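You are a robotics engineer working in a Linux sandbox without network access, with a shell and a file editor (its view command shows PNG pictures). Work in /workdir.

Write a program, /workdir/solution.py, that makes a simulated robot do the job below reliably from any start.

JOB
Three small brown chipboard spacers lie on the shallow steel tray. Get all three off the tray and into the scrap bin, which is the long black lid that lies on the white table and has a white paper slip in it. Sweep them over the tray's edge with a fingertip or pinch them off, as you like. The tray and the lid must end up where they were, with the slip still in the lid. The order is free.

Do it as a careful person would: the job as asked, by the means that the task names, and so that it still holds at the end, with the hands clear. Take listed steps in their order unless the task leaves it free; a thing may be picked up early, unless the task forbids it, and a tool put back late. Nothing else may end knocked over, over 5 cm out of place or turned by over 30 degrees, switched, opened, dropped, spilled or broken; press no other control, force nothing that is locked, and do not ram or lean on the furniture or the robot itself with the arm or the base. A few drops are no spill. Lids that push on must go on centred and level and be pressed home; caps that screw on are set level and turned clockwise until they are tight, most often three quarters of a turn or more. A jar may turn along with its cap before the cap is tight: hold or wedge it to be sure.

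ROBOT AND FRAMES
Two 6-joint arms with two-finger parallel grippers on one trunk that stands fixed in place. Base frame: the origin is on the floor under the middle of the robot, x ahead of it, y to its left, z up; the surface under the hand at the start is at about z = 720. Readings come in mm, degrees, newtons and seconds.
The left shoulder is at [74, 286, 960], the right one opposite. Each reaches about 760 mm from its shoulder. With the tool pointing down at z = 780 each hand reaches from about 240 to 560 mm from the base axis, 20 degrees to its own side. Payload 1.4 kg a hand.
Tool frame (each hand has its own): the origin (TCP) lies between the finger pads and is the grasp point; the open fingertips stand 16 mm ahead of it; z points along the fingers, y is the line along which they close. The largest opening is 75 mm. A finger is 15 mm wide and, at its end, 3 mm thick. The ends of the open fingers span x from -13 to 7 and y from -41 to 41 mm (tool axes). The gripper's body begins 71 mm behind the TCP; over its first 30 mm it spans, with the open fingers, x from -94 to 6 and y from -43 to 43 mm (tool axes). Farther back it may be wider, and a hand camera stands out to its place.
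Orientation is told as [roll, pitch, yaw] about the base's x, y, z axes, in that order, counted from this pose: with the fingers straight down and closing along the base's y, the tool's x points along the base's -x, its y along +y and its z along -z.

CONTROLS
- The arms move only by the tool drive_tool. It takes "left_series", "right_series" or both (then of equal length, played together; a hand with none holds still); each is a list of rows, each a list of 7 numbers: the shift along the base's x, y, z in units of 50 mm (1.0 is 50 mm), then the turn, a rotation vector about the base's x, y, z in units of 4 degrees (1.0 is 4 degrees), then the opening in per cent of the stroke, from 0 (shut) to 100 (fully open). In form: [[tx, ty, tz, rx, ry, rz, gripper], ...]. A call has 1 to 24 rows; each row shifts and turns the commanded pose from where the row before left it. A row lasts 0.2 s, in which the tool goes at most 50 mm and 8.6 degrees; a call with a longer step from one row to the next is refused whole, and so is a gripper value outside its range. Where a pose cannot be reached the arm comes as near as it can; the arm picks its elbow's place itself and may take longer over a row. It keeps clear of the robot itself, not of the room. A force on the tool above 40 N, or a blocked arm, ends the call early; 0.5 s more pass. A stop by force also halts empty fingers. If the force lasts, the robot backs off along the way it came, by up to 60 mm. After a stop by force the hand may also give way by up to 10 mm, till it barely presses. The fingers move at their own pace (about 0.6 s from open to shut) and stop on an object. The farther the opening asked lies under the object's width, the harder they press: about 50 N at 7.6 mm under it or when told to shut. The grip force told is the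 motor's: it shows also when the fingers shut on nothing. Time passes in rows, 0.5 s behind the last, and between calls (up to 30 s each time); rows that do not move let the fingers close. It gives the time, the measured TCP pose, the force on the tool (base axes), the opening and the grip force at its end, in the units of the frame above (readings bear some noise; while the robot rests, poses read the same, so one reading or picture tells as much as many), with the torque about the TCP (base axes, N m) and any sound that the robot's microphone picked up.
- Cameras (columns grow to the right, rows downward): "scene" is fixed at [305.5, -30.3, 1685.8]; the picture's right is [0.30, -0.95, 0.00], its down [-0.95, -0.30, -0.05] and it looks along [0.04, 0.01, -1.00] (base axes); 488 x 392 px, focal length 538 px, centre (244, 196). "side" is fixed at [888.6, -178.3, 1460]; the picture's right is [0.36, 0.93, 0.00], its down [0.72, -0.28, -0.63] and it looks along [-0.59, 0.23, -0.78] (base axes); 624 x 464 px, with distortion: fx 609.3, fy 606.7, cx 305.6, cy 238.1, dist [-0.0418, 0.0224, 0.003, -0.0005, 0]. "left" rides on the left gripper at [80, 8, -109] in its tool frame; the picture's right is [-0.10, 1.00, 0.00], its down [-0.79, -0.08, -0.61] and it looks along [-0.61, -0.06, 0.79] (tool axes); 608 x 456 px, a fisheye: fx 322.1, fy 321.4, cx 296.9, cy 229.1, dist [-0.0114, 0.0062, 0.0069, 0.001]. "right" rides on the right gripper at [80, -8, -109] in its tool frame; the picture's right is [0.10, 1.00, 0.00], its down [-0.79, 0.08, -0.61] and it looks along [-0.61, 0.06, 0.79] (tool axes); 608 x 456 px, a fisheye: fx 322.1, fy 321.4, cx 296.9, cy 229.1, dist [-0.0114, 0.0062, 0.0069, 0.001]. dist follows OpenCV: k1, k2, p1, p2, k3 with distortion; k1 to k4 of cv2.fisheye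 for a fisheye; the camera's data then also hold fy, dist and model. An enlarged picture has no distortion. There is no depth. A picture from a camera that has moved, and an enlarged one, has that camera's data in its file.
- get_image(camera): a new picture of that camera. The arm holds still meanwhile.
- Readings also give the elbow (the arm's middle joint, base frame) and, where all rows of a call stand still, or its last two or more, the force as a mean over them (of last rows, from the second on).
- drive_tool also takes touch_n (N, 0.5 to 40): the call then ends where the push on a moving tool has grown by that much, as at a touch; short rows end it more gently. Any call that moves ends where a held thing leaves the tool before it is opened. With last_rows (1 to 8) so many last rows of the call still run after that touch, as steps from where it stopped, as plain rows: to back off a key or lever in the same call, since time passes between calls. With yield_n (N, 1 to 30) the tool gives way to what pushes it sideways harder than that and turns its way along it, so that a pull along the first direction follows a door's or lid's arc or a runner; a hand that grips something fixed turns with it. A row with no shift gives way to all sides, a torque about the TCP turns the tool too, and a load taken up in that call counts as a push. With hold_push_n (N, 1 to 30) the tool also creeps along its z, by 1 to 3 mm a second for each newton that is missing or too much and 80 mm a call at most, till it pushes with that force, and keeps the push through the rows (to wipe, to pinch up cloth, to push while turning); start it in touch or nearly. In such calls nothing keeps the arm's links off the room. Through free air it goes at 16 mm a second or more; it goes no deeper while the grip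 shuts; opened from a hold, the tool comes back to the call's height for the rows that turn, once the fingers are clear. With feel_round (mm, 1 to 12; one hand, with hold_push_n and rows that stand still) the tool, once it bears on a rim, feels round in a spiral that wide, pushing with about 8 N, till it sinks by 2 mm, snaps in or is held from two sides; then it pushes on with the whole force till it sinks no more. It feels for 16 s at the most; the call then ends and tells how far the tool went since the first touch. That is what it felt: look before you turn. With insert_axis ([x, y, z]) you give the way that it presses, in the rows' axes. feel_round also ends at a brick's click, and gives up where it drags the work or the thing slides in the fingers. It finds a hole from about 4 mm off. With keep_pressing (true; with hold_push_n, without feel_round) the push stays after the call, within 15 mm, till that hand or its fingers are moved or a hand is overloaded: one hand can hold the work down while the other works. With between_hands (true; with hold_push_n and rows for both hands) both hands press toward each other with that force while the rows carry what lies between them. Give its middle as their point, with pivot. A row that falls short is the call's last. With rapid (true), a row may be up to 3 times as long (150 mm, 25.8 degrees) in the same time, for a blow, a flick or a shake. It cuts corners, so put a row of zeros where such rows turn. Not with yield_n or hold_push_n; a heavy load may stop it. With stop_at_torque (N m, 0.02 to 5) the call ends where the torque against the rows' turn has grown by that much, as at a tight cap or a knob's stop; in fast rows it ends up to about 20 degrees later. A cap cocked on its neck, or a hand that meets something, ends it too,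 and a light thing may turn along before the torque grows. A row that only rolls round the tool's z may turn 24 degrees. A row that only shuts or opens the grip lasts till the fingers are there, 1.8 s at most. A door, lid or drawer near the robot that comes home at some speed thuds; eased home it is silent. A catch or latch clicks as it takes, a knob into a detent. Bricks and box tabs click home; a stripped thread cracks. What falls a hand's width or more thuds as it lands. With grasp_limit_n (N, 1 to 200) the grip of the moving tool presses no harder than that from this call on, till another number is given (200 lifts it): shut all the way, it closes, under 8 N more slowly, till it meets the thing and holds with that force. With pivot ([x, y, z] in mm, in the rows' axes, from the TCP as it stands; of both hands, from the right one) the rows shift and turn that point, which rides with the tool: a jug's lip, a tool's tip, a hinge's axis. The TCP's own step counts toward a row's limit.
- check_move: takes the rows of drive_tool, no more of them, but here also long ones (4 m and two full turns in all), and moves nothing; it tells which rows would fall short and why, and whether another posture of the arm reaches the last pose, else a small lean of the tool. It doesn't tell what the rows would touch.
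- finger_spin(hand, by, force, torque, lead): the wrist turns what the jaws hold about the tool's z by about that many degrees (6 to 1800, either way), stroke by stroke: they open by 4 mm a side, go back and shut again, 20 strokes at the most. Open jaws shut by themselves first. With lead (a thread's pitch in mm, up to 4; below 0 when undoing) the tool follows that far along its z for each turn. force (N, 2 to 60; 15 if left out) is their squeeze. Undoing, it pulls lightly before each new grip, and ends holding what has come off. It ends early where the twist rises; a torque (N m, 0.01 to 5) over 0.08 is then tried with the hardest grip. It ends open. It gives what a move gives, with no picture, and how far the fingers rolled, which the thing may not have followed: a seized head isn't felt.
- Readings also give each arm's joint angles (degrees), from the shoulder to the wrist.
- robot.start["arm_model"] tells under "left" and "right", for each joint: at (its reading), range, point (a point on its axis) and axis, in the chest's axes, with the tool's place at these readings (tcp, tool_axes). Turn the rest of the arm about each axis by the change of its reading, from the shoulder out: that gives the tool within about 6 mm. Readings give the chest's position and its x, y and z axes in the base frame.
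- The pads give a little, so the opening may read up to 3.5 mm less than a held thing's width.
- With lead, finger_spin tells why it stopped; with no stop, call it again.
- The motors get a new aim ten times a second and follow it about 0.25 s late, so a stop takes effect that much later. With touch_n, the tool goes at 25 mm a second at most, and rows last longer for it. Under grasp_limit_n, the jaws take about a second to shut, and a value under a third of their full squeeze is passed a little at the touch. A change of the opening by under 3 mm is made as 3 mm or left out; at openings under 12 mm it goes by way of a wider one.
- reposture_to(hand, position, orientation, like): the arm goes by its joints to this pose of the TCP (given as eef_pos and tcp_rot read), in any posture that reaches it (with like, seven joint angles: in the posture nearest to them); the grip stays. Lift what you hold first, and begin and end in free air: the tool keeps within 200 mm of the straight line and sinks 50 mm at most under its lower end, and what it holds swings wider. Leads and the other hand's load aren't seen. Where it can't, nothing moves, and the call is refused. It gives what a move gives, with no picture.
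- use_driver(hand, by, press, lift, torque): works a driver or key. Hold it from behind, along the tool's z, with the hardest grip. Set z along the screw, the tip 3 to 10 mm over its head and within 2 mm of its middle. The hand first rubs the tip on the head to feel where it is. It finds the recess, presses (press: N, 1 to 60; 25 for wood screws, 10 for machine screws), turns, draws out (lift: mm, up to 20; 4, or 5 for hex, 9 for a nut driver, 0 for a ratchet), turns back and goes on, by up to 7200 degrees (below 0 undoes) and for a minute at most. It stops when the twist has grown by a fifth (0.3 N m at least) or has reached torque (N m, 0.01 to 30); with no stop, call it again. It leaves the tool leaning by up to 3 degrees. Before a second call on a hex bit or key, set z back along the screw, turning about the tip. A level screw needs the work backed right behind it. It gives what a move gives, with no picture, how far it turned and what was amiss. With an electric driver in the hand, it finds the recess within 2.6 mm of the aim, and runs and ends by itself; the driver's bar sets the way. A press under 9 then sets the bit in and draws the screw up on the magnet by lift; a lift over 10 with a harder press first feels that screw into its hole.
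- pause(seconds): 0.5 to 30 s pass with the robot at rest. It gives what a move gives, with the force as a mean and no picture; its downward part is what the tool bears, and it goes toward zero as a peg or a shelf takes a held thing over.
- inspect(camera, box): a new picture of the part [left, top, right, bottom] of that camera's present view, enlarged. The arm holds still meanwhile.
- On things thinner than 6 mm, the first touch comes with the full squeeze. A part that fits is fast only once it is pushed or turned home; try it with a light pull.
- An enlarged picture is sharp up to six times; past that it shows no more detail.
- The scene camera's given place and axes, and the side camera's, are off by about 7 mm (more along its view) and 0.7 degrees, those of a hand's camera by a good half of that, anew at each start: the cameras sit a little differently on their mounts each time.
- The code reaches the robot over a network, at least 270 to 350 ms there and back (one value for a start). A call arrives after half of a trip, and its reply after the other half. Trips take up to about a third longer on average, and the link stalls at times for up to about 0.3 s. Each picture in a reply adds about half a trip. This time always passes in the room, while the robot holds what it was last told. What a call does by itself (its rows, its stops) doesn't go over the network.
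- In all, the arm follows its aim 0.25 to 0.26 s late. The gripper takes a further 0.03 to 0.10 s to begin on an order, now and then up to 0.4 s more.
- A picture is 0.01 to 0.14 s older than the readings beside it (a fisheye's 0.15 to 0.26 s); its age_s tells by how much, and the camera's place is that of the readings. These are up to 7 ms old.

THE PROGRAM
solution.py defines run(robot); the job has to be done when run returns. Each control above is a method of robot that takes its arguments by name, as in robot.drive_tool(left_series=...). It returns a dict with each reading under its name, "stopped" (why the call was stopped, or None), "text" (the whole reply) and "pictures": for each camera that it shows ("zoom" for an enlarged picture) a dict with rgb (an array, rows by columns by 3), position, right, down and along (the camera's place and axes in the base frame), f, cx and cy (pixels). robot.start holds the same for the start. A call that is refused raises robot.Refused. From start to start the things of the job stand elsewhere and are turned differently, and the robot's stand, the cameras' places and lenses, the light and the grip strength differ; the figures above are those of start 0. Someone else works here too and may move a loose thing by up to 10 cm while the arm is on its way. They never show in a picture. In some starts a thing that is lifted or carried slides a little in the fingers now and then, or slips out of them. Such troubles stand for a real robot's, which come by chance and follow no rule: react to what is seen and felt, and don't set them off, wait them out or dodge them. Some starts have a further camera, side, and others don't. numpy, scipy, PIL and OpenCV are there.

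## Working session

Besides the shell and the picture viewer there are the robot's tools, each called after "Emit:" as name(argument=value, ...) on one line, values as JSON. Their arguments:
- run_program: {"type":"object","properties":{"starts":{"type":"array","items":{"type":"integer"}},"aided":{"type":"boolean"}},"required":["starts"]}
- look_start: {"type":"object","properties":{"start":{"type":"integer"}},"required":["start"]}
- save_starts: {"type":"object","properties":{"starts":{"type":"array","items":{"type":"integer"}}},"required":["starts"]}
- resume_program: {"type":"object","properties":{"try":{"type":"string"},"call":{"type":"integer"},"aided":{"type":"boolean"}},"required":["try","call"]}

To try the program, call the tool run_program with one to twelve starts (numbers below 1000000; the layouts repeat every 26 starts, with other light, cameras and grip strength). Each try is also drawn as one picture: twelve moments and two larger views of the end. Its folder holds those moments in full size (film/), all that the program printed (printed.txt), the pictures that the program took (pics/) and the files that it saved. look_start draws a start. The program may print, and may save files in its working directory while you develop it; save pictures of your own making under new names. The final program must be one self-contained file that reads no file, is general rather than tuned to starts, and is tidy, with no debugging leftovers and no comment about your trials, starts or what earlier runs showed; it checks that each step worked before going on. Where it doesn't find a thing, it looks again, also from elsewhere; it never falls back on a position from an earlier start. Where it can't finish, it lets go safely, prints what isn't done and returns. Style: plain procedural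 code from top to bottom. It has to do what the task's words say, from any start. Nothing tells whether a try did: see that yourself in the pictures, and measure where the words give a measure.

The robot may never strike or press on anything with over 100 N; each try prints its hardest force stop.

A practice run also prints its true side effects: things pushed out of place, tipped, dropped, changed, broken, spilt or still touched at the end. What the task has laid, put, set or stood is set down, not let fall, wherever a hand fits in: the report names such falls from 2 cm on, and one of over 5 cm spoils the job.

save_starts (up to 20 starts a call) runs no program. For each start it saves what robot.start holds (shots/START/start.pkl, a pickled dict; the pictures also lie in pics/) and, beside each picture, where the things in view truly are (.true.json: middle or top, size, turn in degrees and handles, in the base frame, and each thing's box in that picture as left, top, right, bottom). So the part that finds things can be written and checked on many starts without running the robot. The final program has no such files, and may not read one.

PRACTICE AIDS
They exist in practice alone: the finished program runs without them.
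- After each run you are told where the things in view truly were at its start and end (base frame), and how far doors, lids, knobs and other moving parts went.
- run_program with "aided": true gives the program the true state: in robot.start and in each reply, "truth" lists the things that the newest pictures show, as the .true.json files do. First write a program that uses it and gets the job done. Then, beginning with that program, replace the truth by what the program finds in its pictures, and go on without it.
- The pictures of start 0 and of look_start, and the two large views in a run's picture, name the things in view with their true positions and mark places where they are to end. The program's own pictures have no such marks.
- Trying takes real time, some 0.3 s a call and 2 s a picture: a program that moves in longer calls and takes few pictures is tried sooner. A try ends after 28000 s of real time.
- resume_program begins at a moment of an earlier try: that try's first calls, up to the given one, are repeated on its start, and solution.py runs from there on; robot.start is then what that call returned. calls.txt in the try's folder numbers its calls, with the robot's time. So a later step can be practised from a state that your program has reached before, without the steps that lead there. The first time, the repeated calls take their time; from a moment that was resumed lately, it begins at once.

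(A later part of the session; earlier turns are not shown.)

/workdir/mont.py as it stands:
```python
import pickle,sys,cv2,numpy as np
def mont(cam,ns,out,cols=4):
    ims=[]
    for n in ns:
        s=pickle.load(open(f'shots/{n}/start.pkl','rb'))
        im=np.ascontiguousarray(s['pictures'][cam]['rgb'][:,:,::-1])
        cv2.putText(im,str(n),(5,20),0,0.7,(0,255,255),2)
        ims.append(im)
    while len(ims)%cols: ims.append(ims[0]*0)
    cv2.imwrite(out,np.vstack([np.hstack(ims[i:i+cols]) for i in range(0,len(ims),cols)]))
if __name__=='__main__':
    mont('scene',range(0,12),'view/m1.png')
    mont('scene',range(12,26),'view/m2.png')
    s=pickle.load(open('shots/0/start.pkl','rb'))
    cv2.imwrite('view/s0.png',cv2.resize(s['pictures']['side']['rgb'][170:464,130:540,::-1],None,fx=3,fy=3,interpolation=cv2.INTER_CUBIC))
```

View /workdir/view/m1.png

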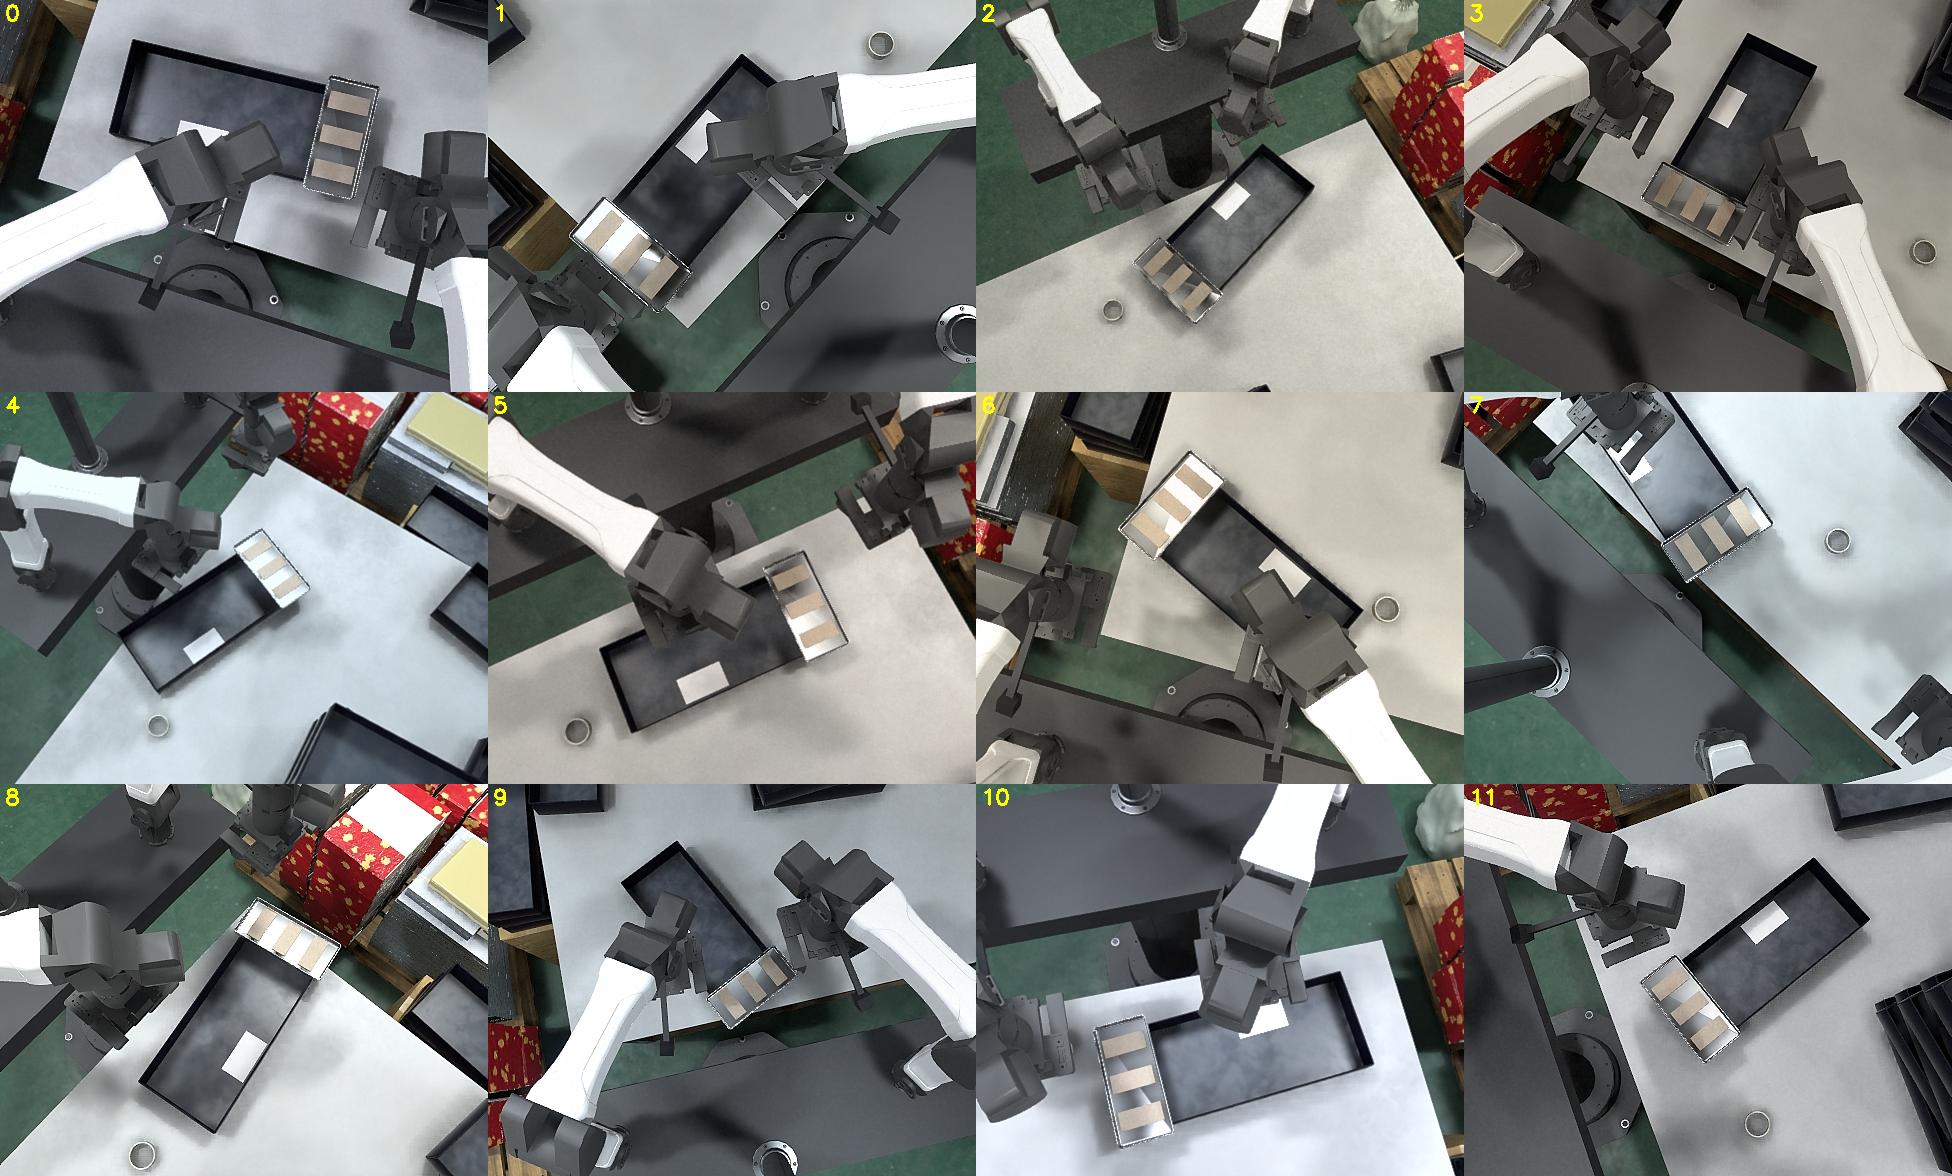

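View /workdir/view/m2.png

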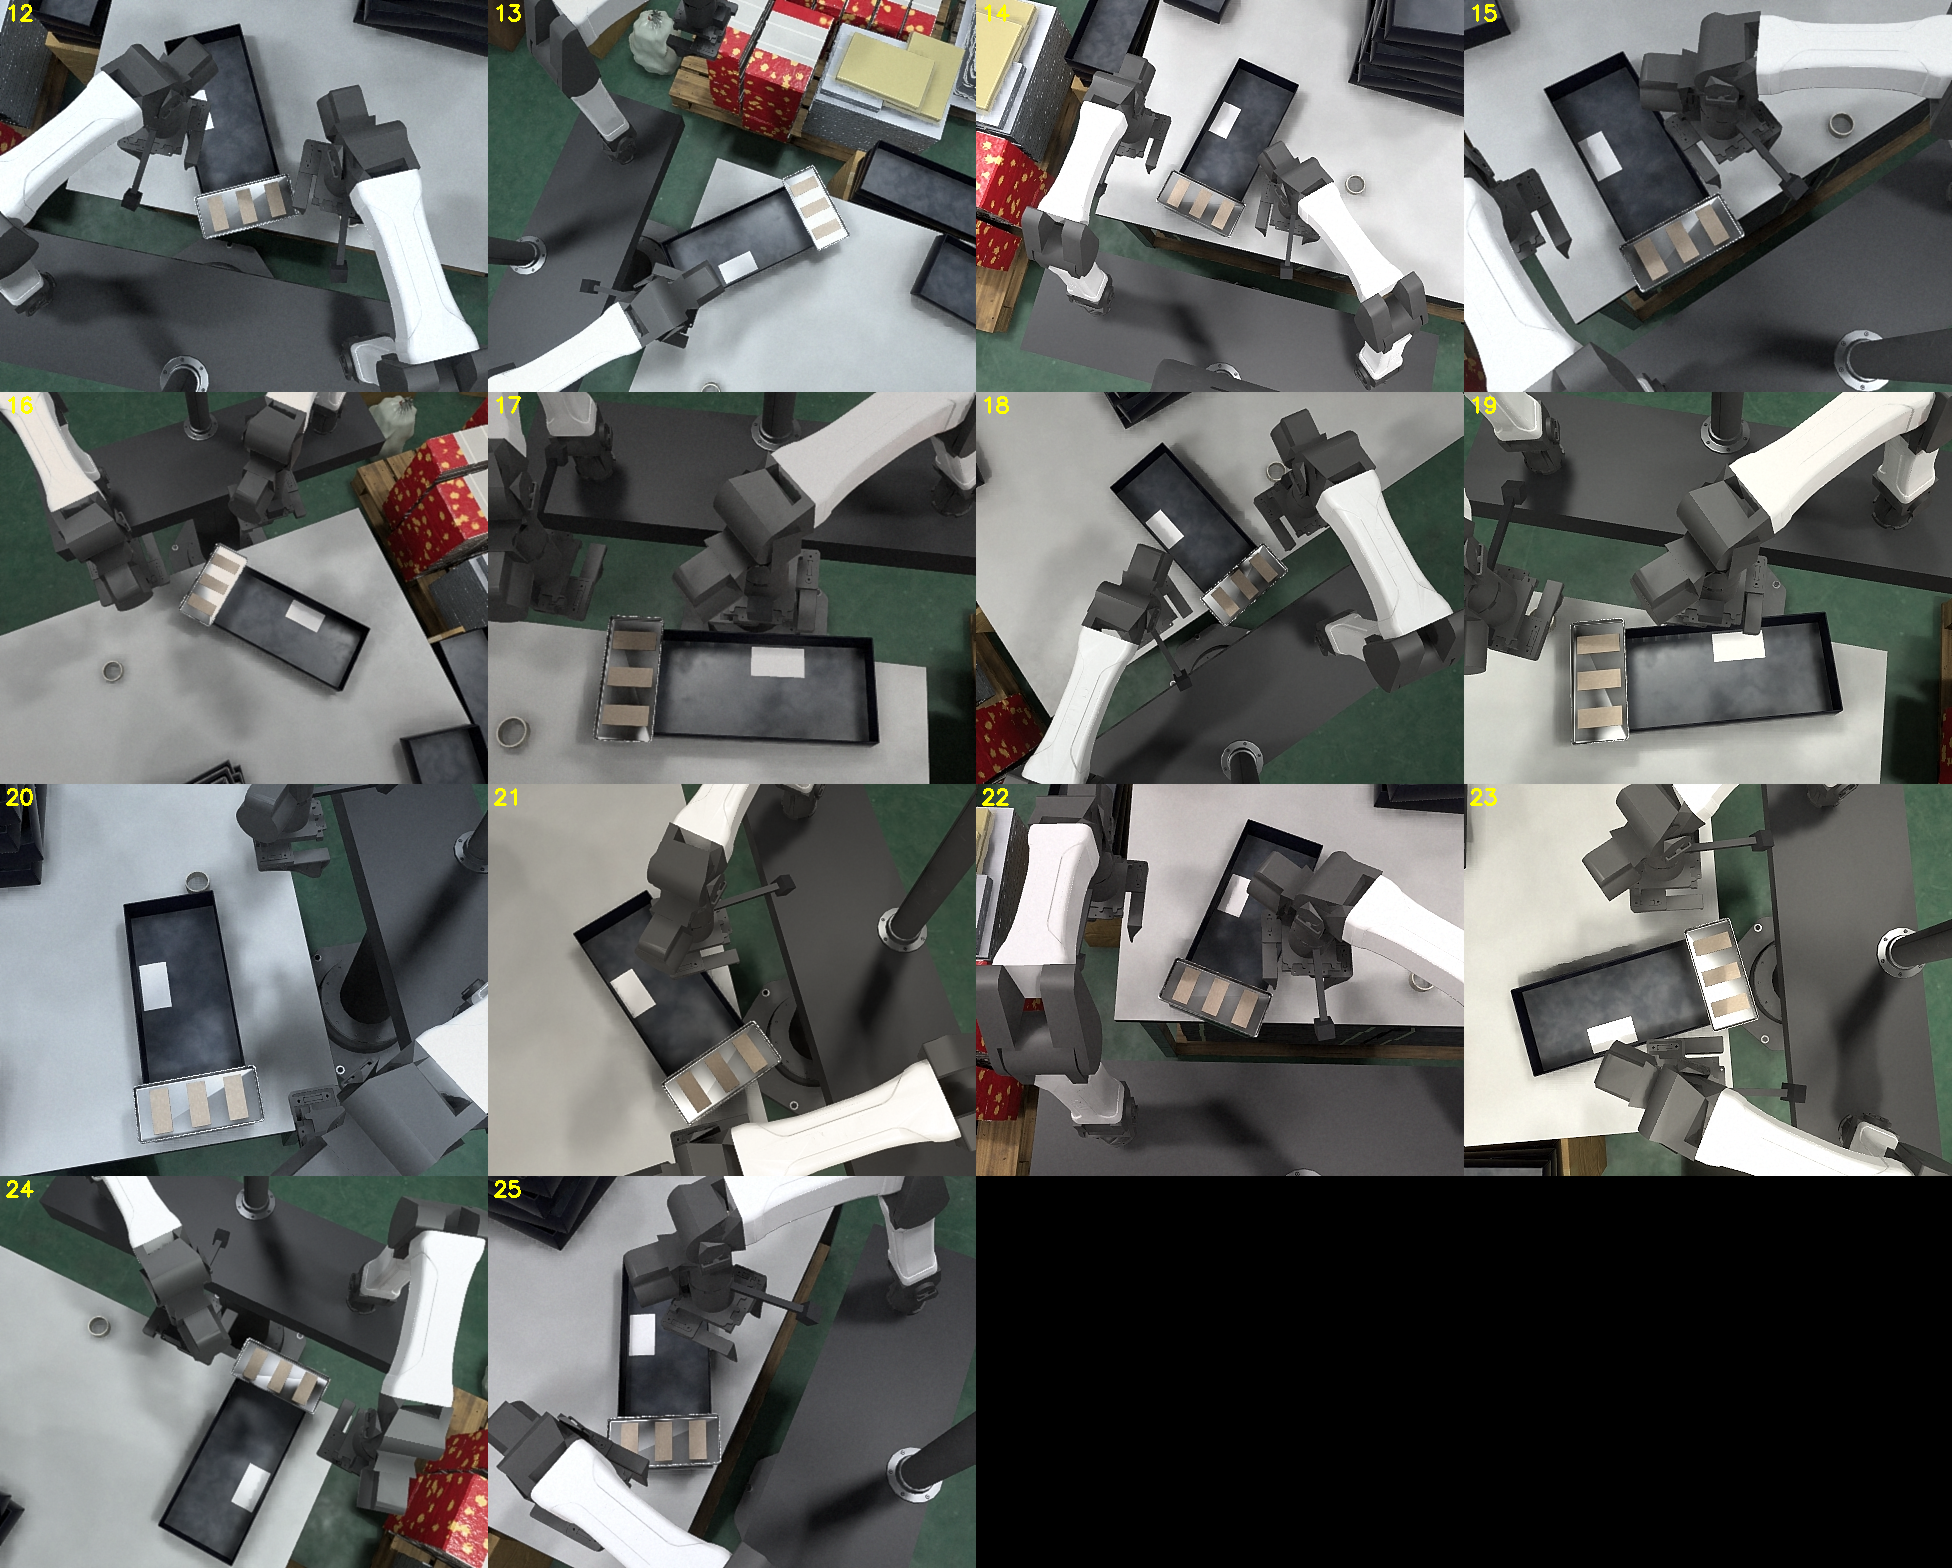

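View /workdir/view/s0.png

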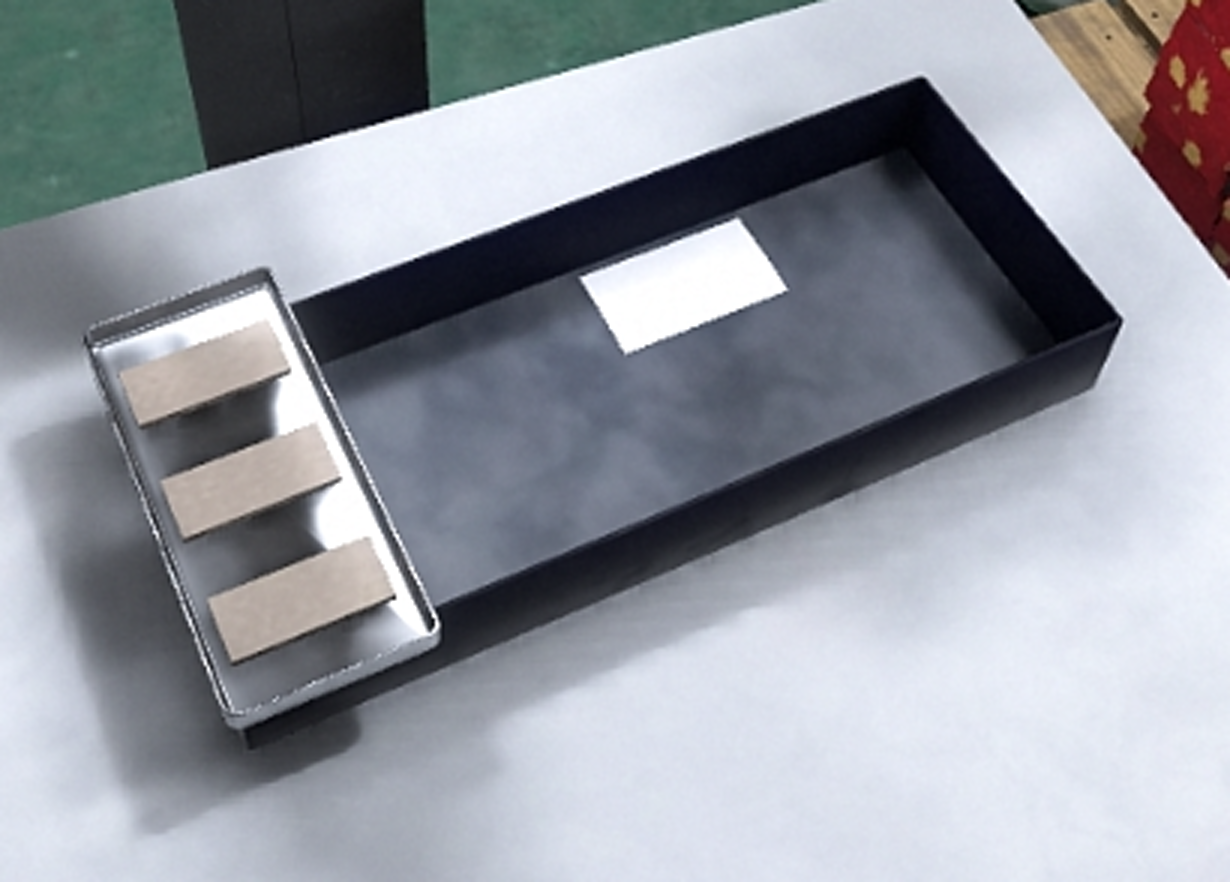

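```bash
cd /workdir; python3 -c "
from mont import *
mont('right',[0,2,7,12,16,18],'view/m3.png',3)
for n in range(26):
    s=pickle.load(open(f'shots/{n}/start.pkl','rb'))
    p=s['pictures']['right']; q=s['pictures']['left'];r=s['pictures']['side']
    print(n,p['f'],p['fy'],p['cx'],p['cy'],p['dist'],p['rgb'].shape,q['f'],r['position'],r['rgb'].shape, np.round(p['position']-s['right_eef_pos'],1))
"
```

```text
0 322.1 321.4 296.9 229.1 [-0.0114  0.0062  0.0069  0.001 ] (456, 608, 3) 322.1 [ 888.6 -178.3 1460. ] (464, 624, 3) [-80.1  -8.6 109.3]
1 322.1 321.4 296.9 229.1 [-0.0114  0.0062  0.0069  0.001 ] (456, 608, 3) 322.1 [ 859.7  227.1 1485. ] (464, 624, 3) [-80.6  -9.5 108.1]
2 322.1 321.4 296.9 229.1 [-0.0114  0.0062  0.0069  0.001 ] (456, 608, 3) 322.1 [ 900.7  355.1 1362.4] (464, 624, 3) [-80.3  -9.2 108.1]
3 322.1 321.4 296.9 229.1 [-0.0114  0.0062  0.0069  0.001 ] (456, 608, 3) 322.1 [1493.3  328.3 1995.6] (464, 624, 3) [-80.5  -7.8 108.2]
4 322.1 321.4 296.9 229.1 [-0.0114  0.0062  0.0069  0.001 ] (456, 608, 3) 322.1 [ 702.1  366.  1470.5] (464, 624, 3) [-79.6  -8.5 108.8]
5 322.1 321.4 296.9 229.1 [-0.0114  0.0062  0.0069  0.001 ] (456, 608, 3) 322.1 [1099.7   75.4 1759.7] (464, 624, 3) [-81.2  -8.  107.8]
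6 322.1 321.4 296.9 229.1 [-0.0114  0.0062  0.0069  0.001 ] (456, 608, 3) 322.1 [ 822.9  520.1 1422. ] (464, 624, 3) [-80.4  -9.7 108.3]
7 322.1 321.4 296.9 229.1 [-0.0114  0.0062  0.0069  0.001 ] (456, 608, 3) 322.1 [ 838.2 -429.6 1481.7] (464, 624, 3) [-79.4  -5.8 108.9]
8 322.1 321.4 296.9 229.1 [-0.0114  0.0062  0.0069  0.001 ] (456, 608, 3) 322.1 [1156.5  332.3 1669.7] (464, 624, 3) [-81.   -7.8 108.2]
9 322.1 321.4 296.9 229.1 [-0.0114  0.0062  0.0069  0.001 ] (456, 608, 3) 322.1 [ 995.1 -161.4 1455.3] (464, 624, 3) [-80.7  -9.2 108.4]
10 322.1 321.4 296.9 229.1 [-0.0114  0.0062  0.0069  0.001 ] (456, 608, 3) 322.1 [1226.8   -9.7 1564.8] (464, 624, 3) [-80.9  -7.9 108.3]
11 322.1 321.4 296.9 229.1 [-0.0114  0.0062  0.0069  0.001 ] (456, 608, 3) 322.1 [ 875.3 -516.8 1556.4] (464, 624, 3) [-79.2  -6.8 109. ]
12 322.1 321.4 296.9 229.1 [-0.0114  0.0062  0.0069  0.001 ] (456, 608, 3) 322.1 [1028.2  288.9 1330.5] (464, 624, 3) [-80.3  -8.2 108.5]
13 322.1 321.4 296.9 229.1 [-0.0114  0.0062  0.0069  0.001 ] (456, 608, 3) 322.1 [ 820.3  626.1 1546.4] (464, 624, 3) [-79.7  -8.8 108.8]
14 322.1 321.4 296.9 229.1 [-0.0114  0.0062  0.0069  0.001 ] (456, 608, 3) 322.1 [1112.2  163.7 1359.4] (464, 624, 3) [-80.8  -8.5 108.1]
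15 322.1 321.4 296.9 229.1 [-0.0114  0.0062  0.0069  0.001 ] (456, 608, 3) 322.1 [ 721.4 -244.2 1541.5] (464, 624, 3) [-79.6  -8.8 108.7]
16 322.1 321.4 296.9 229.1 [-0.0114  0.0062  0.0069  0.001 ] (456, 608, 3) 322.1 [1182.8  374.3 1702.6] (464, 624, 3) [-80.6  -8.2 108.1]
17 322.1 321.4 296.9 229.1 [-0.0114  0.0062  0.0069  0.001 ] (456, 608, 3) 322.1 [ 768.9 -615.2 1744.4] (464, 624, 3) [-80.3  -8.6 108.4]
18 322.1 321.4 296.9 229.1 [-0.0114  0.0062  0.0069  0.001 ] (456, 608, 3) 322.1 [ 948.5   29.5 1427.9] (464, 624, 3) [-79.7 -10.  108.3]
19 322.1 321.4 296.9 229.1 [-0.0114  0.0062  0.0069  0.001 ] (456, 608, 3) 322.1 [1181.5 -116.8 2165.7] (464, 624, 3) [-80.2  -8.6 108.1]
20 322.1 321.4 296.9 229.1 [-0.0114  0.0062  0.0069  0.001 ] (456, 608, 3) 322.1 [ 946.2  -70.7 1438.2] (464, 624, 3) [-79.3  -8.5 109.1]
21 322.1 321.4 296.9 229.1 [-0.0114  0.0062  0.0069  0.001 ] (456, 608, 3) 322.1 [ 903.9  -38.1 1506.9] (464, 624, 3) [-79.5  -9.6 108.9]
22 322.1 321.4 296.9 229.1 [-0.0114  0.0062  0.0069  0.001 ] (456, 608, 3) 322.1 [ 906.3  435.  1503.4] (464, 624, 3) [-80.4  -8.2 108.1]
23 322.1 321.4 296.9 229.1 [-0.0114  0.0062  0.0069  0.001 ] (456, 608, 3) 322.1 [1043.    65.  1341.7] (464, 624, 3) [-79.3  -8.6 108.9]
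24 322.1 321.4 296.9 229.1 [-0.0114  0.0062  0.0069  0.001 ] (456, 608, 3) 322.1 [ 606.  -457.1 1305.6] (464, 624, 3) [-78.7  -7.7 106.5]
25 322.1 321.4 296.9 229.1 [-0.0114  0.0062  0.0069  0.001 ] (456, 608, 3) 322.1 [ 668.  -827.  1758.6] (464, 624, 3) [-80.6  -8.3 108.4]
```

View /workdir/view/m3.png

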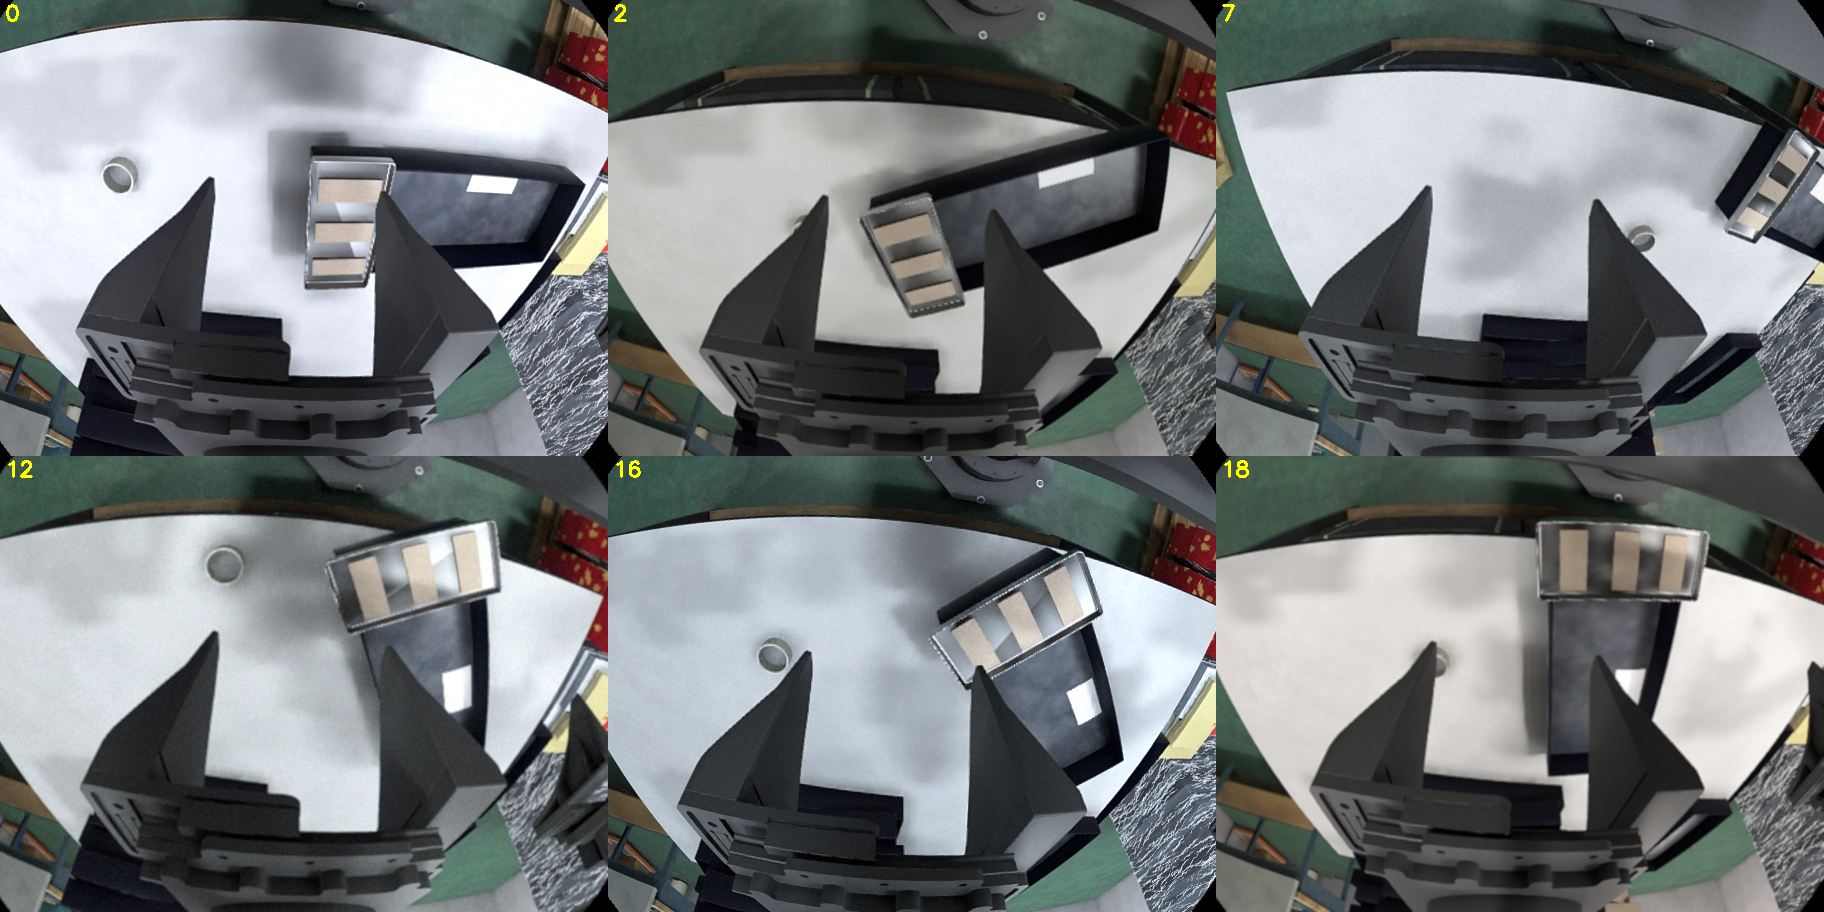

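```bash
cd /workdir; cat > kin.py <<'E'
import pickle,json,glob,numpy as np
from scipy.spatial.transform import Rotation as Rot
from scipy.optimize import least_squares
R0=np.diag([-1.,1,-1])
def load(n):
    s=pickle.load(open(f'shots/{n}/start.pkl','rb'))
    th={}
    for f in glob.glob(f'shots/{n}/pics/*.true.json'):
        for t in json.load(open(f))['things']: th[(t['name'],tuple(t['centre']))]=t
    return s,[th[k] for k in sorted(th)]
def fk(m,q):
    p=np.array(m['tcp'],float);R=np.array(m['tool_axes']).T
    for i in range(6,-1,-1):
        r=Rot.from_rotvec(np.array(m['axis'][i])*np.radians(q[i]-m['at'][i])).as_matrix()
        c=np.array(m['point'][i]);p=c+r@(p-c);R=r@R
    return p+[0,0,960],R
def ik(m,p,R):
    idx=[0,1,3,4,5,6]
    lo=np.array(m['range'])[idx,0];hi=np.array(m['range'])[idx,1]
    def f(x):
        q=np.zeros(7);q[idx]=x
        a,b=fk(m,q)
        return np.r_[a-p,Rot.from_matrix(b@R.T).as_rotvec()*300]
    best=None
    for d in (0,90,-90):
        x=np.array(m['at'])[idx];x[5]=d
        r=least_squares(f,np.clip(x,lo+1,hi-1),bounds=(lo,hi))
        if best is None or r.cost<best.cost-1e-3:best=r
        if best.cost<.1:break
    return best.x,np.linalg.norm(best.fun)
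if __name__=='__main__':
  for n in range(26):
    s,th=load(n)
    sp=[t for t in th if 'chip' in t['name']]
    print(n)
    for h in('left','right'):
        m=s['arm_model'][h]
        for flip in(0,180):
            out=[]
            for t in sp:
                yaw=(t['yaw']+90+flip+180)%360-180
                R=Rot.from_euler('z',yaw,degrees=True).as_matrix()@R0
                x,e=ik(m,np.array([*t['centre'][:2],796]),R)
                x2,e2=ik(m,np.array([*t['centre'][:2],850]),R)
                out.append((e,e2,x))
            if min(o[0] for o in out)<1:
                print('  ',h,yaw,' | '.join(f'{e:.0f} {e2:.0f} {np.round(x[[0,1,2,3,5]]).astype(int)}' for e,e2,x in out))
E
python3 kin.py
```

```text
0
   right -86.0 0 0 [ 16  36 101  43 102] | 0 0 [ 15  47  81  52 101] | 0 0 [13 62 52 66 99]
   right 94.0 0 0 [ 28  41  92  47 -66] | 0 0 [ 25  52  71  57 -69] | 0 3 [ 23  72  33  75 -71]
1
   left 93.0 0 0 [ -1  20 127  33  92] | 0 0 [ -2  30 111  39  91] | 0 0 [-2 41 92 47 91]
   left -87.0 0 0 [ 15  22 123  35 -72] | 0 0 [ 12  32 107  41 -75] | 0 0 [ 10  43  88  49 -77]
2
   right -68.0 0 0 [ 2 40 94 46 70] | 0 0 [ 4 52 72 56 72] | 0 3 [ 6 72 34 75 74]
   right 112.0 0 0 [ 14  36 101  43 -98] | 0 0 [ 15  48  80  52 -97] | 0 0 [ 16  64  49  67 -96]
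3
   left -2.0 0 0 [42 39 95 46 40] | 0 0 [ 35  33 106  41  33] | 0 0 [ 26  28 115  38  24]
   right 178.0 11 11 [  58   38   98   45 -118] | 0 0 [  61   48   79   53 -117] | 0 0 [  64   62   52   66 -114]
   right -2.0 0 0 [47 48 79 53 49] | 0 0 [52 60 57 63 54] | 10 18 [56 82 14 84 58]
4
   left 70.0 0 0 [29 41 92 47 99] | 0 0 [28 54 68 58 98] | 2 10 [27 82 14 84 97]
   left -110.0 0 0 [ 40  45  84  51 -70] | 0 0 [ 38  59  58  63 -72] | 16 24 [ 36  82  14  83 -74]
5
   left 89.0 0 0 [ 25  27 116  37 114] | 0 0 [ 22  37  99  44 111] | 0 0 [ 19  48  79  53 108]
   left -91.0 0 0 [ 37  35 103  42 -54] | 0 0 [ 33  44  86  50 -58] | 0 0 [ 29  57  63  60 -62]
6
   left 64.0 0 0 [ 1 44 86 50 65] | 0 0 [ 4 57 62 61 68] | 9 17 [ 7 82 14 84 71]
   left -116.0 0 0 [  13   39   96   45 -103] | 0 0 [  14   51   74   55 -102] | 0 0 [  16   70   38   73 -100]
7
   left -102.0 0 0 [ 60  44  86  50 -42] | 0 0 [ 55  54  68  58 -47] | 0 0 [ 51  69  40  72 -51]
   right 78.0 0 0 [ 54  36 100  43 -24] | 0 0 [ 46  41  91  47 -32] | 0 0 [ 40  49  78  53 -38]
8
   left 98.0 0 0 [-12  15 134  31  86] | 0 0 [-11  26 118  36  87] | 0 0 [-11  36 101  43  87]
   left -82.0 0 0 [  7  17 131  32 -75] | 0 0 [  4  27 116  37 -78] | 0 0 [  2  37  99  44 -80]
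9
   left -154.0 0 0 [ 59  31 109  40 -95] | 0 0 [ 59  42  90  48 -95] | 0 0 [ 60  55  66  59 -94]
   left 26.0 0 0 [ 45  34 104  42  71] | 0 0 [48 45 84 51 74] | 0 0 [50 59 58 63 76]
   right 26.0 0 0 [51 43 88 49 25] | 0 0 [44 39 95 46 18] | 0 0 [ 35  37 100  44   9]
10
   right -86.0 0 0 [ 27  30 111  39 113] | 0 0 [ 24  40  93  47 110] | 0 0 [ 21  53  71  57 107]
   right 94.0 0 0 [ 39  38  97  45 -55] | 0 0 [ 34  48  79  53 -60] | 0 0 [ 31  62  53  65 -63]
11
   left -163.0 2 2 [  45   40   94   46 -118] | 0 0 [  48   51   74   55 -115] | 0 0 [  51   68   40   71 -112]
   left 17.0 0 0 [35 50 76 54 52] | 0 0 [39 63 50 67 56] | 20 28 [42 82 14 82 60]
   right 17.0 0 0 [42 64 48 67 25] | 0 0 [36 57 62 61 19] | 0 0 [29 53 70 57 12]
12
   left -155.0 0 0 [ 62  30 110  39 -94] | 0 0 [ 62  41  92  47 -93] | 0 0 [ 62  54  68  58 -93]
   left 25.0 0 0 [ 48  33 106  41  73] | 0 0 [50 44 87 49 75] | 0 0 [52 57 61 61 77]
   right 25.0 0 0 [53 40 93 47 28] | 0 0 [ 45  36 101  43  20] | 0 0 [ 36  33 106  41  11]
13
   left 44.0 0 0 [-13  59  59  62  31] | 0 3 [-8 72 33 75 36] | 24 32 [-3 82 14 82 41]
14
   left -12.0 0 0 [ 36  35 103  42  24] | 0 0 [ 28  31 109  40  16] | 0 0 [ 18  29 112  39   6]
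   right 168.0 0 0 [  61   49   78   53 -107] | 0 0 [  63   65   47   68 -105] | 28 36 [  64   82   14   81 -104]
   right -12.0 0 0 [51 57 63 61 63] | 6 15 [54 82 14 84 66] | 49 57 [56 82 14 78 69]
15
   left -4.0 0 0 [ 44  29 112  38  40] | 0 0 [ 36  23 122  35  32] | 0 0 [ 26  18 129  32  22]
   right 176.0 0 0 [  66   38   97   45 -110] | 0 0 [  69   49   76   54 -107] | 0 0 [  71   66   44   69 -105]
   right -4.0 0 0 [55 45 84 51 59] | 0 0 [59 58 61 62 63] | 9 17 [62 82 14 84 66]
16
   left -139.0 0 0 [ 62  48  79  53 -77] | 0 0 [ 60  64  49  67 -79] | 27 35 [ 59  82  14  81 -81]
   left 41.0 0 0 [50 46 83 51 91] | 0 0 [50 61 55 64 91] | 20 28 [50 82 14 82 92]
   right 41.0 0 0 [ 43  36 102  43   2] | 0 0 [ 34  36 101  43  -7] | 0 0 [ 26  38  98  45 -15]
17
   right -86.0 0 0 [ 13  19 128  33  99] | 0 0 [ 11  29 112  39  97] | 0 0 [10 40 93 46 96]
   right 94.0 0 0 [ 29  24 121  35 -65] | 0 0 [ 25  33 105  41 -69] | 0 0 [ 22  44  87  49 -72]
18
   left -173.0 0 0 [  72   58   60   62 -101] | 13 22 [  73   82   14   83 -100] | 59 67 [  74   82   14   77 -100]
   left 7.0 0 0 [63 67 44 70 70] | 30 38 [65 82 14 81 72] | 75 82 [66 82 14 75 75]
   right 7.0 0 0 [ 31  17 131  32  24] | 0 0 [ 19  14 136  31  12] | 0 0 [  6  13 137  30  -1]
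19
   right -75.0 0 0 [ 20  25 120  36  95] | 0 0 [ 19  35 102  43  94] | 0 0 [19 47 81 52 94]
   right 105.0 0 0 [ 35  28 114  38 -70] | 0 0 [ 32  38  97  45 -73] | 0 0 [ 30  50  76  54 -75]
20
   left 91.0 0 0 [-12  36 101  43  79] | 0 0 [-11  48  80  53  80] | 0 0 [-10  64  49  67  81]
   left -89.0 0 0 [  1  35 103  42 -88] | 0 0 [  0  46  82  51 -89] | 0 0 [  0  62  53  65 -89]
21
   left -69.0 0 0 [ 43  21 125  34 -26] | 0 0 [ 33  27 116  37 -36] | 0 0 [ 26  33 105  41 -43]
   right 111.0 0 0 [ 68  67  43  70 -43] | 20 29 [ 64  82  14  82 -48] | 56 64 [ 60  82  14  78 -52]
22
   left -21.0 0 0 [ 42  28 115  38  20] | 0 0 [ 31  25 119  36  10] | 0 0 [ 21  24 121  35   0]
   right 159.0 0 0 [ 67  47  82  52 -92] | 0 0 [ 67  62  52  66 -92] | 24 32 [ 68  82  14  82 -92]
   right -21.0 0 0 [56 49 77 54 77] | 0 0 [57 66 44 69 78] | 31 39 [59 82 14 81 80]
23
   left -168.0 0 0 [  58   19  129   33 -110] | 0 0 [  61   28  113   38 -107] | 0 0 [  64   39   96   45 -104]
   left 12.0 0 0 [ 43  26 118  36  55] | 0 0 [ 49  35 103  42  61] | 0 0 [52 45 86 50 64]
   right 12.0 0 0 [57 47 80 52 45] | 0 0 [52 39 95 46 40] | 0 0 [ 44  33 106  41  32]
24
   left 0.0 0 0 [ 30  19 128  33  30] | 0 0 [ 19  14 135  31  19] | 0 0 [  6  12 138  30   6]
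   right -180.0 0 0 [  71   57   63   60 -109] | 7 15 [  73   82   14   84 -107] | 51 59 [  74   82   14   78 -107]
   right 0.0 0 0 [61 69 38 72 61] | 32 40 [64 82 14 81 65] | 74 82 [66 82 14 75 68]
25
   left -64.0 0 0 [ 46  34 104  42 -18] | 0 0 [ 37  38  97  45 -27] | 0 0 [ 30  44  86  50 -34]
   right 116.0 0 0 [ 61  53  71  57 -55] | 0 0 [ 57  69  39  72 -59] | 30 38 [ 54  82  14  81 -62]
   right -64.0 0 0 [ 51  43  89  48 115] | 0 0 [ 48  55  66  59 112] | 2 11 [ 46  82  14  84 110]
```

```bash
cd /workdir; cat > solution.py <<'E'
import numpy as np, pickle, time
from scipy.spatial.transform import Rotation as Rot
R0=np.diag([-1.,1,-1])
def pose(r,h):
    return np.array(r[h+'_eef_pos']),Rot.from_euler('xyz',r[h+'_tcp_rot'],degrees=True).as_matrix()@R0
def run(robot):
    log=[]
    h='right'
    st=robot.start
    print(st['truth'])
    def show(tag,r):
        print(tag,r['time'],r[h+'_eef_pos'],r[h+'_tcp_rot'],r[h+'_wrist_force'],r[h+'_width'],r[h+'_gripper_force'],r['stopped'],list(r.get('pictures',{})))
        log.append((tag,r))
        pickle.dump(log,open('log.pkl','wb'))
    def go(r,p,R,g,n=None,**kw):
        p0,Ra=pose(r,h)
        d=p-p0;w=Rot.from_matrix(R@Ra.T).as_rotvec(degrees=True)
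        n=n or int(max(np.linalg.norm(d)/25,np.linalg.norm(w)/7,1))+1
        return robot.drive_tool(**{h+'_series':[[*(d/50/n),*(w/4/n),g]]*n},**kw)
    def step(d,g,n=1,**kw):
        return robot.drive_tool(**{h+'_series':[[*(np.array(d)/50/n),0,0,0,g]]*n},**kw)
    tr=st['truth']
    tr=tr['things'] if isinstance(tr,dict) else tr
    sp=sorted([t for t in tr if 'chip' in t['name']],key=lambda t:t['centre'][0])
    t=sp[1]
    R=Rot.from_euler('z',94,degrees=True).as_matrix()@R0
    c=np.array(t['centre'])
    r=go(st,np.array([c[0],c[1],870]),R,100);show('hover',r);print(r['text'])
    for i in range(2):
        r=step([0,0,0],100,2);show('zero',r)
    r=robot.get_image(camera=h);print(r['text'],list(r));log.append(('img',r))
    r=step([0,0,0],65,4);show('open65',r)
    r=robot.get_image(camera=h);show('img',r)
    r=go(r,np.array([c[0],c[1],825]),R,65);show('hover2',r)
    r=robot.get_image(camera=h);show('img',r)
    r=robot.inspect(camera=h,box=[200,110,400,260]);show('zoom',r);print(r['text'])
    for d in ([2,0,0],[2,0,0],[2,0,0],[-2,0,0],[-2,0,0],[-2,0,0],[0,2,0],[0,2,0],[0,2,0],[0,-2,0],[0,-2,0],[0,-2,0],[0,0,2],[0,0,2],[0,0,2],[0,0,-2],[0,0,-2],[0,0,-2],[0,0,-2],[0,0,-2]):
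        r=step(d,65,1);show(str(d),r)
    r=robot.check_move(**{h+'_series':[[3,0,0,0,0,0,65]]});print(r)
    r=robot.get_image(camera=h);show('img',r)
    r=step([0,0,-35],65,18,touch_n=4);show('touch',r);print(r['text'])
    r=robot.get_image(camera=h);show('img',r)
    r=step([0,0,0],0,1,grasp_limit_n=15);show('close',r);print(r['text'])
    r=robot.get_image(camera=h);show('img',r)
    r=step([0,0,40],0,4);show('lift',r);print(r['text'])
    r=robot.get_image(camera=h);show('img',r)
    r=robot.get_image(camera='scene');show('img',r)
E
```

```text
(no output)
```

Emit:
run_program(starts=[0], aided=true)

```text
start 0: the program crashed; ended at 9 s after 6 calls; force stops 0; side effects: none; picture: runs/003_start0/film.png
truly, at the start (base frame, mm): chipboard offcut middle [545.0, -140.0, 782.0], turned -176.0 degrees; long black lid middle [473.0, 30.0, 748.0], turned -176.0 degrees; chipboard offcut middle [485.0, -144.0, 782.0], turned -176.0 degrees; chipboard offcut middle [426.0, -149.0, 782.0], turned -176.0 degrees; steel glue dish middle [485.0, -144.0, 783.0], turned 94.0 degrees; white paper slip middle [418.0, 89.0, 725.0], its own corners [[440.0, 135.0, 724.0], [390.0, 132.0, 724.0], [396.0, 42.0, 724.0], [446.0, 46.0, 724.0]], 100% lying open; empty tape core middle [450.0, -438.0, 729.0], turned 90.0 degrees
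truly, at the end (base frame, mm): chipboard offcut middle [545.0, -140.0, 782.0], turned -176.0 degrees; long black lid middle [473.0, 30.0, 748.0], turned -176.0 degrees; chipboard offcut middle [485.0, -144.0, 782.0], turned -176.0 degrees; chipboard offcut middle [426.0, -149.0, 782.0], turned -176.0 degrees; steel glue dish middle [485.0, -144.0, 783.0], turned 94.0 degrees; white paper slip middle [418.0, 89.0, 725.0], its own corners [[440.0, 135.0, 724.0], [390.0, 132.0, 724.0], [396.0, 42.0, 724.0], [446.0, 46.0, 724.0]], 100% lying open; empty tape core middle [450.0, -438.0, 729.0], turned 90.0 degrees; strapped black board pack middle [557.0, -31.0, 448.0], turned 90.0 degrees
 'chipboard offcut', 'centre': [426.0, -149.0, 782.0], 'size': [30.0, 70.0, 4.0], 'yaw': -176.0, 'tilt': 0, 'foot_top_z': [780.0, 784.0]}, {'name': 'steel glue dish', 'centre': [485.0, -144.0, 783.0], 'size': [90.0, 200.0, 14.0], 'yaw': 94.0, 'tilt': 0, 'foot_top_z': [776.0, 790.0]}, {'name': 'white paper slip', 'centre': [418.0, 89.0, 725.0], 'corners': [[390.0, 132.0, 724.0], [396.0, 42.0, 724.0], [446.0, 46.0, 724.0], [440.0, 135.0, 724.0]], 'top_z': 725.0, 'own_corners': [[440.0, 135.0, 724.0], [390.0, 132.0, 724.0], [396.0, 42.0, 724.0], [446.0, 46.0, 724.0]], 'lies_open': 1.0}, {'name': 'empty tape core', 'centre': [450.0, -438.0, 729.0], 'size': [48.0, 48.0, 19.0], 'yaw': 90.0, 'tilt': 0, 'foot_top_z': [720.0, 739.0]}]
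hover 3.5 [483.5, -145.2, 874.8] [-0.1, -0.3, 93.4] [-7.3, -3.6, -0.9] 75.0 0.0 None []
time: 3.5
left_eef_pos: [270.5, 32.6, 968.6]
left_tcp_rot: [-0.6, 0.0, -0.1]
left_wrist_force: [0.2, 0.8, 0.2]
left_wrist_torque: [0.01, 0.01, 0.03]
left_width: 75.0
left_gripper_force: 0.0
left_joint angles: [46.2, 21.1, 0.0, 82.1, 76.3, 89.6, 46.1]
left_elbow: [140.0, 217.1, 1206.1]
right_eef_pos: [483.5, -145.2, 874.8]
right_tcp_rot: [-0.1, -0.3, 93.4]
right_wrist_force: [-7.3, -3.6, -0.9]
right_wrist_torque: [0.02, -0.02, -0.05]
right_width: 75.0
right_gripper_force: 0.0
right_joint angles: [25.2, 47.2, 0.0, 62.0, 70.6, 89.7, -68.2]
right_elbow: [253.2, -208.9, 1139.2]
right joints allow a turn about the tool's z of: [190.0, -40.0]
chest position: [0.1, -0.0, 960.0]
chest axes: [[1.0, 0.0, 0.0], [0.0, 1.0, 0.0], [0.0, 0.0, 1.0]]
zero 4.8 [483.5, -145.1, 874.9] [-0.1, -0.3, 93.3] [-5.2, -3.1, -1.1] 75.0 0.1 None []
zero 6.0 [483.5, -145.1, 874.9] [-0.1, -0.3, 93.4] [-5.5, -2.4, -0.4] 75.0 0.0 None []
taken ['stopped', 'text', 'taken', 'truth', 'pictures']
open65 8.3 [483.9, -144.0, 874.3] [0.0, -0.1, 93.7] [-4.7, -3.0, -0.7] 49.0 0.0 None []
Traceback (most recent call last):
  File "solution.py", line 33, in run
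    r=robot.get_image(camera=h);show('img',r)
                                ~~~~^^^^^^^^^
  File "solution.py", line 12, in show
    print(tag,r['time'],r[h+'_eef_pos'],r[h+'_tcp_rot'],r[h+'_wrist_force'],r[h+'_width'],r[h+'_gripper_force'],r['stopped'],list(r.get('pictures',{})))
              ~^^^^^^^^
KeyError: 'time'
```

```bash
cd /workdir; python3 - <<'E'
s=open('solution.py').read()
s=s.replace("    print(st['truth'])\n","")
s=s.replace("r=robot.get_image(camera=h);show('img',r)","log.append(('img',robot.get_image(camera=h)))")
s=s.replace("r=robot.get_image(camera=h);print(r['text'],list(r));log.append(('img',r))","log.append(('img',robot.get_image(camera=h)))")
s=s.replace("r=robot.inspect(camera=h,box=[200,110,400,260]);show('zoom',r);print(r['text'])","z=robot.inspect(camera=h,box=[200,110,400,260]);log.append(('zoom',z));print(z['text'],{k:v if k!='rgb' else v.shape for k,v in z['pictures']['zoom'].items()})")
s=s.replace("r=robot.check_move(**{h+'_series':[[3,0,0,0,0,0,65]]});print(r)","z=robot.check_move(**{h+'_series':[[3,0,0,0,0,0,65]]});print({k:v for k,v in z.items() if k!='truth'})")
s=s.replace("r=robot.get_image(camera='scene');show('img',r)","log.append(('img',robot.get_image(camera='scene')));show('end',r)")
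s=s.replace(";print(r['text'])","")
open('solution.py','w').write(s)
E
```

```text
(no output)
```

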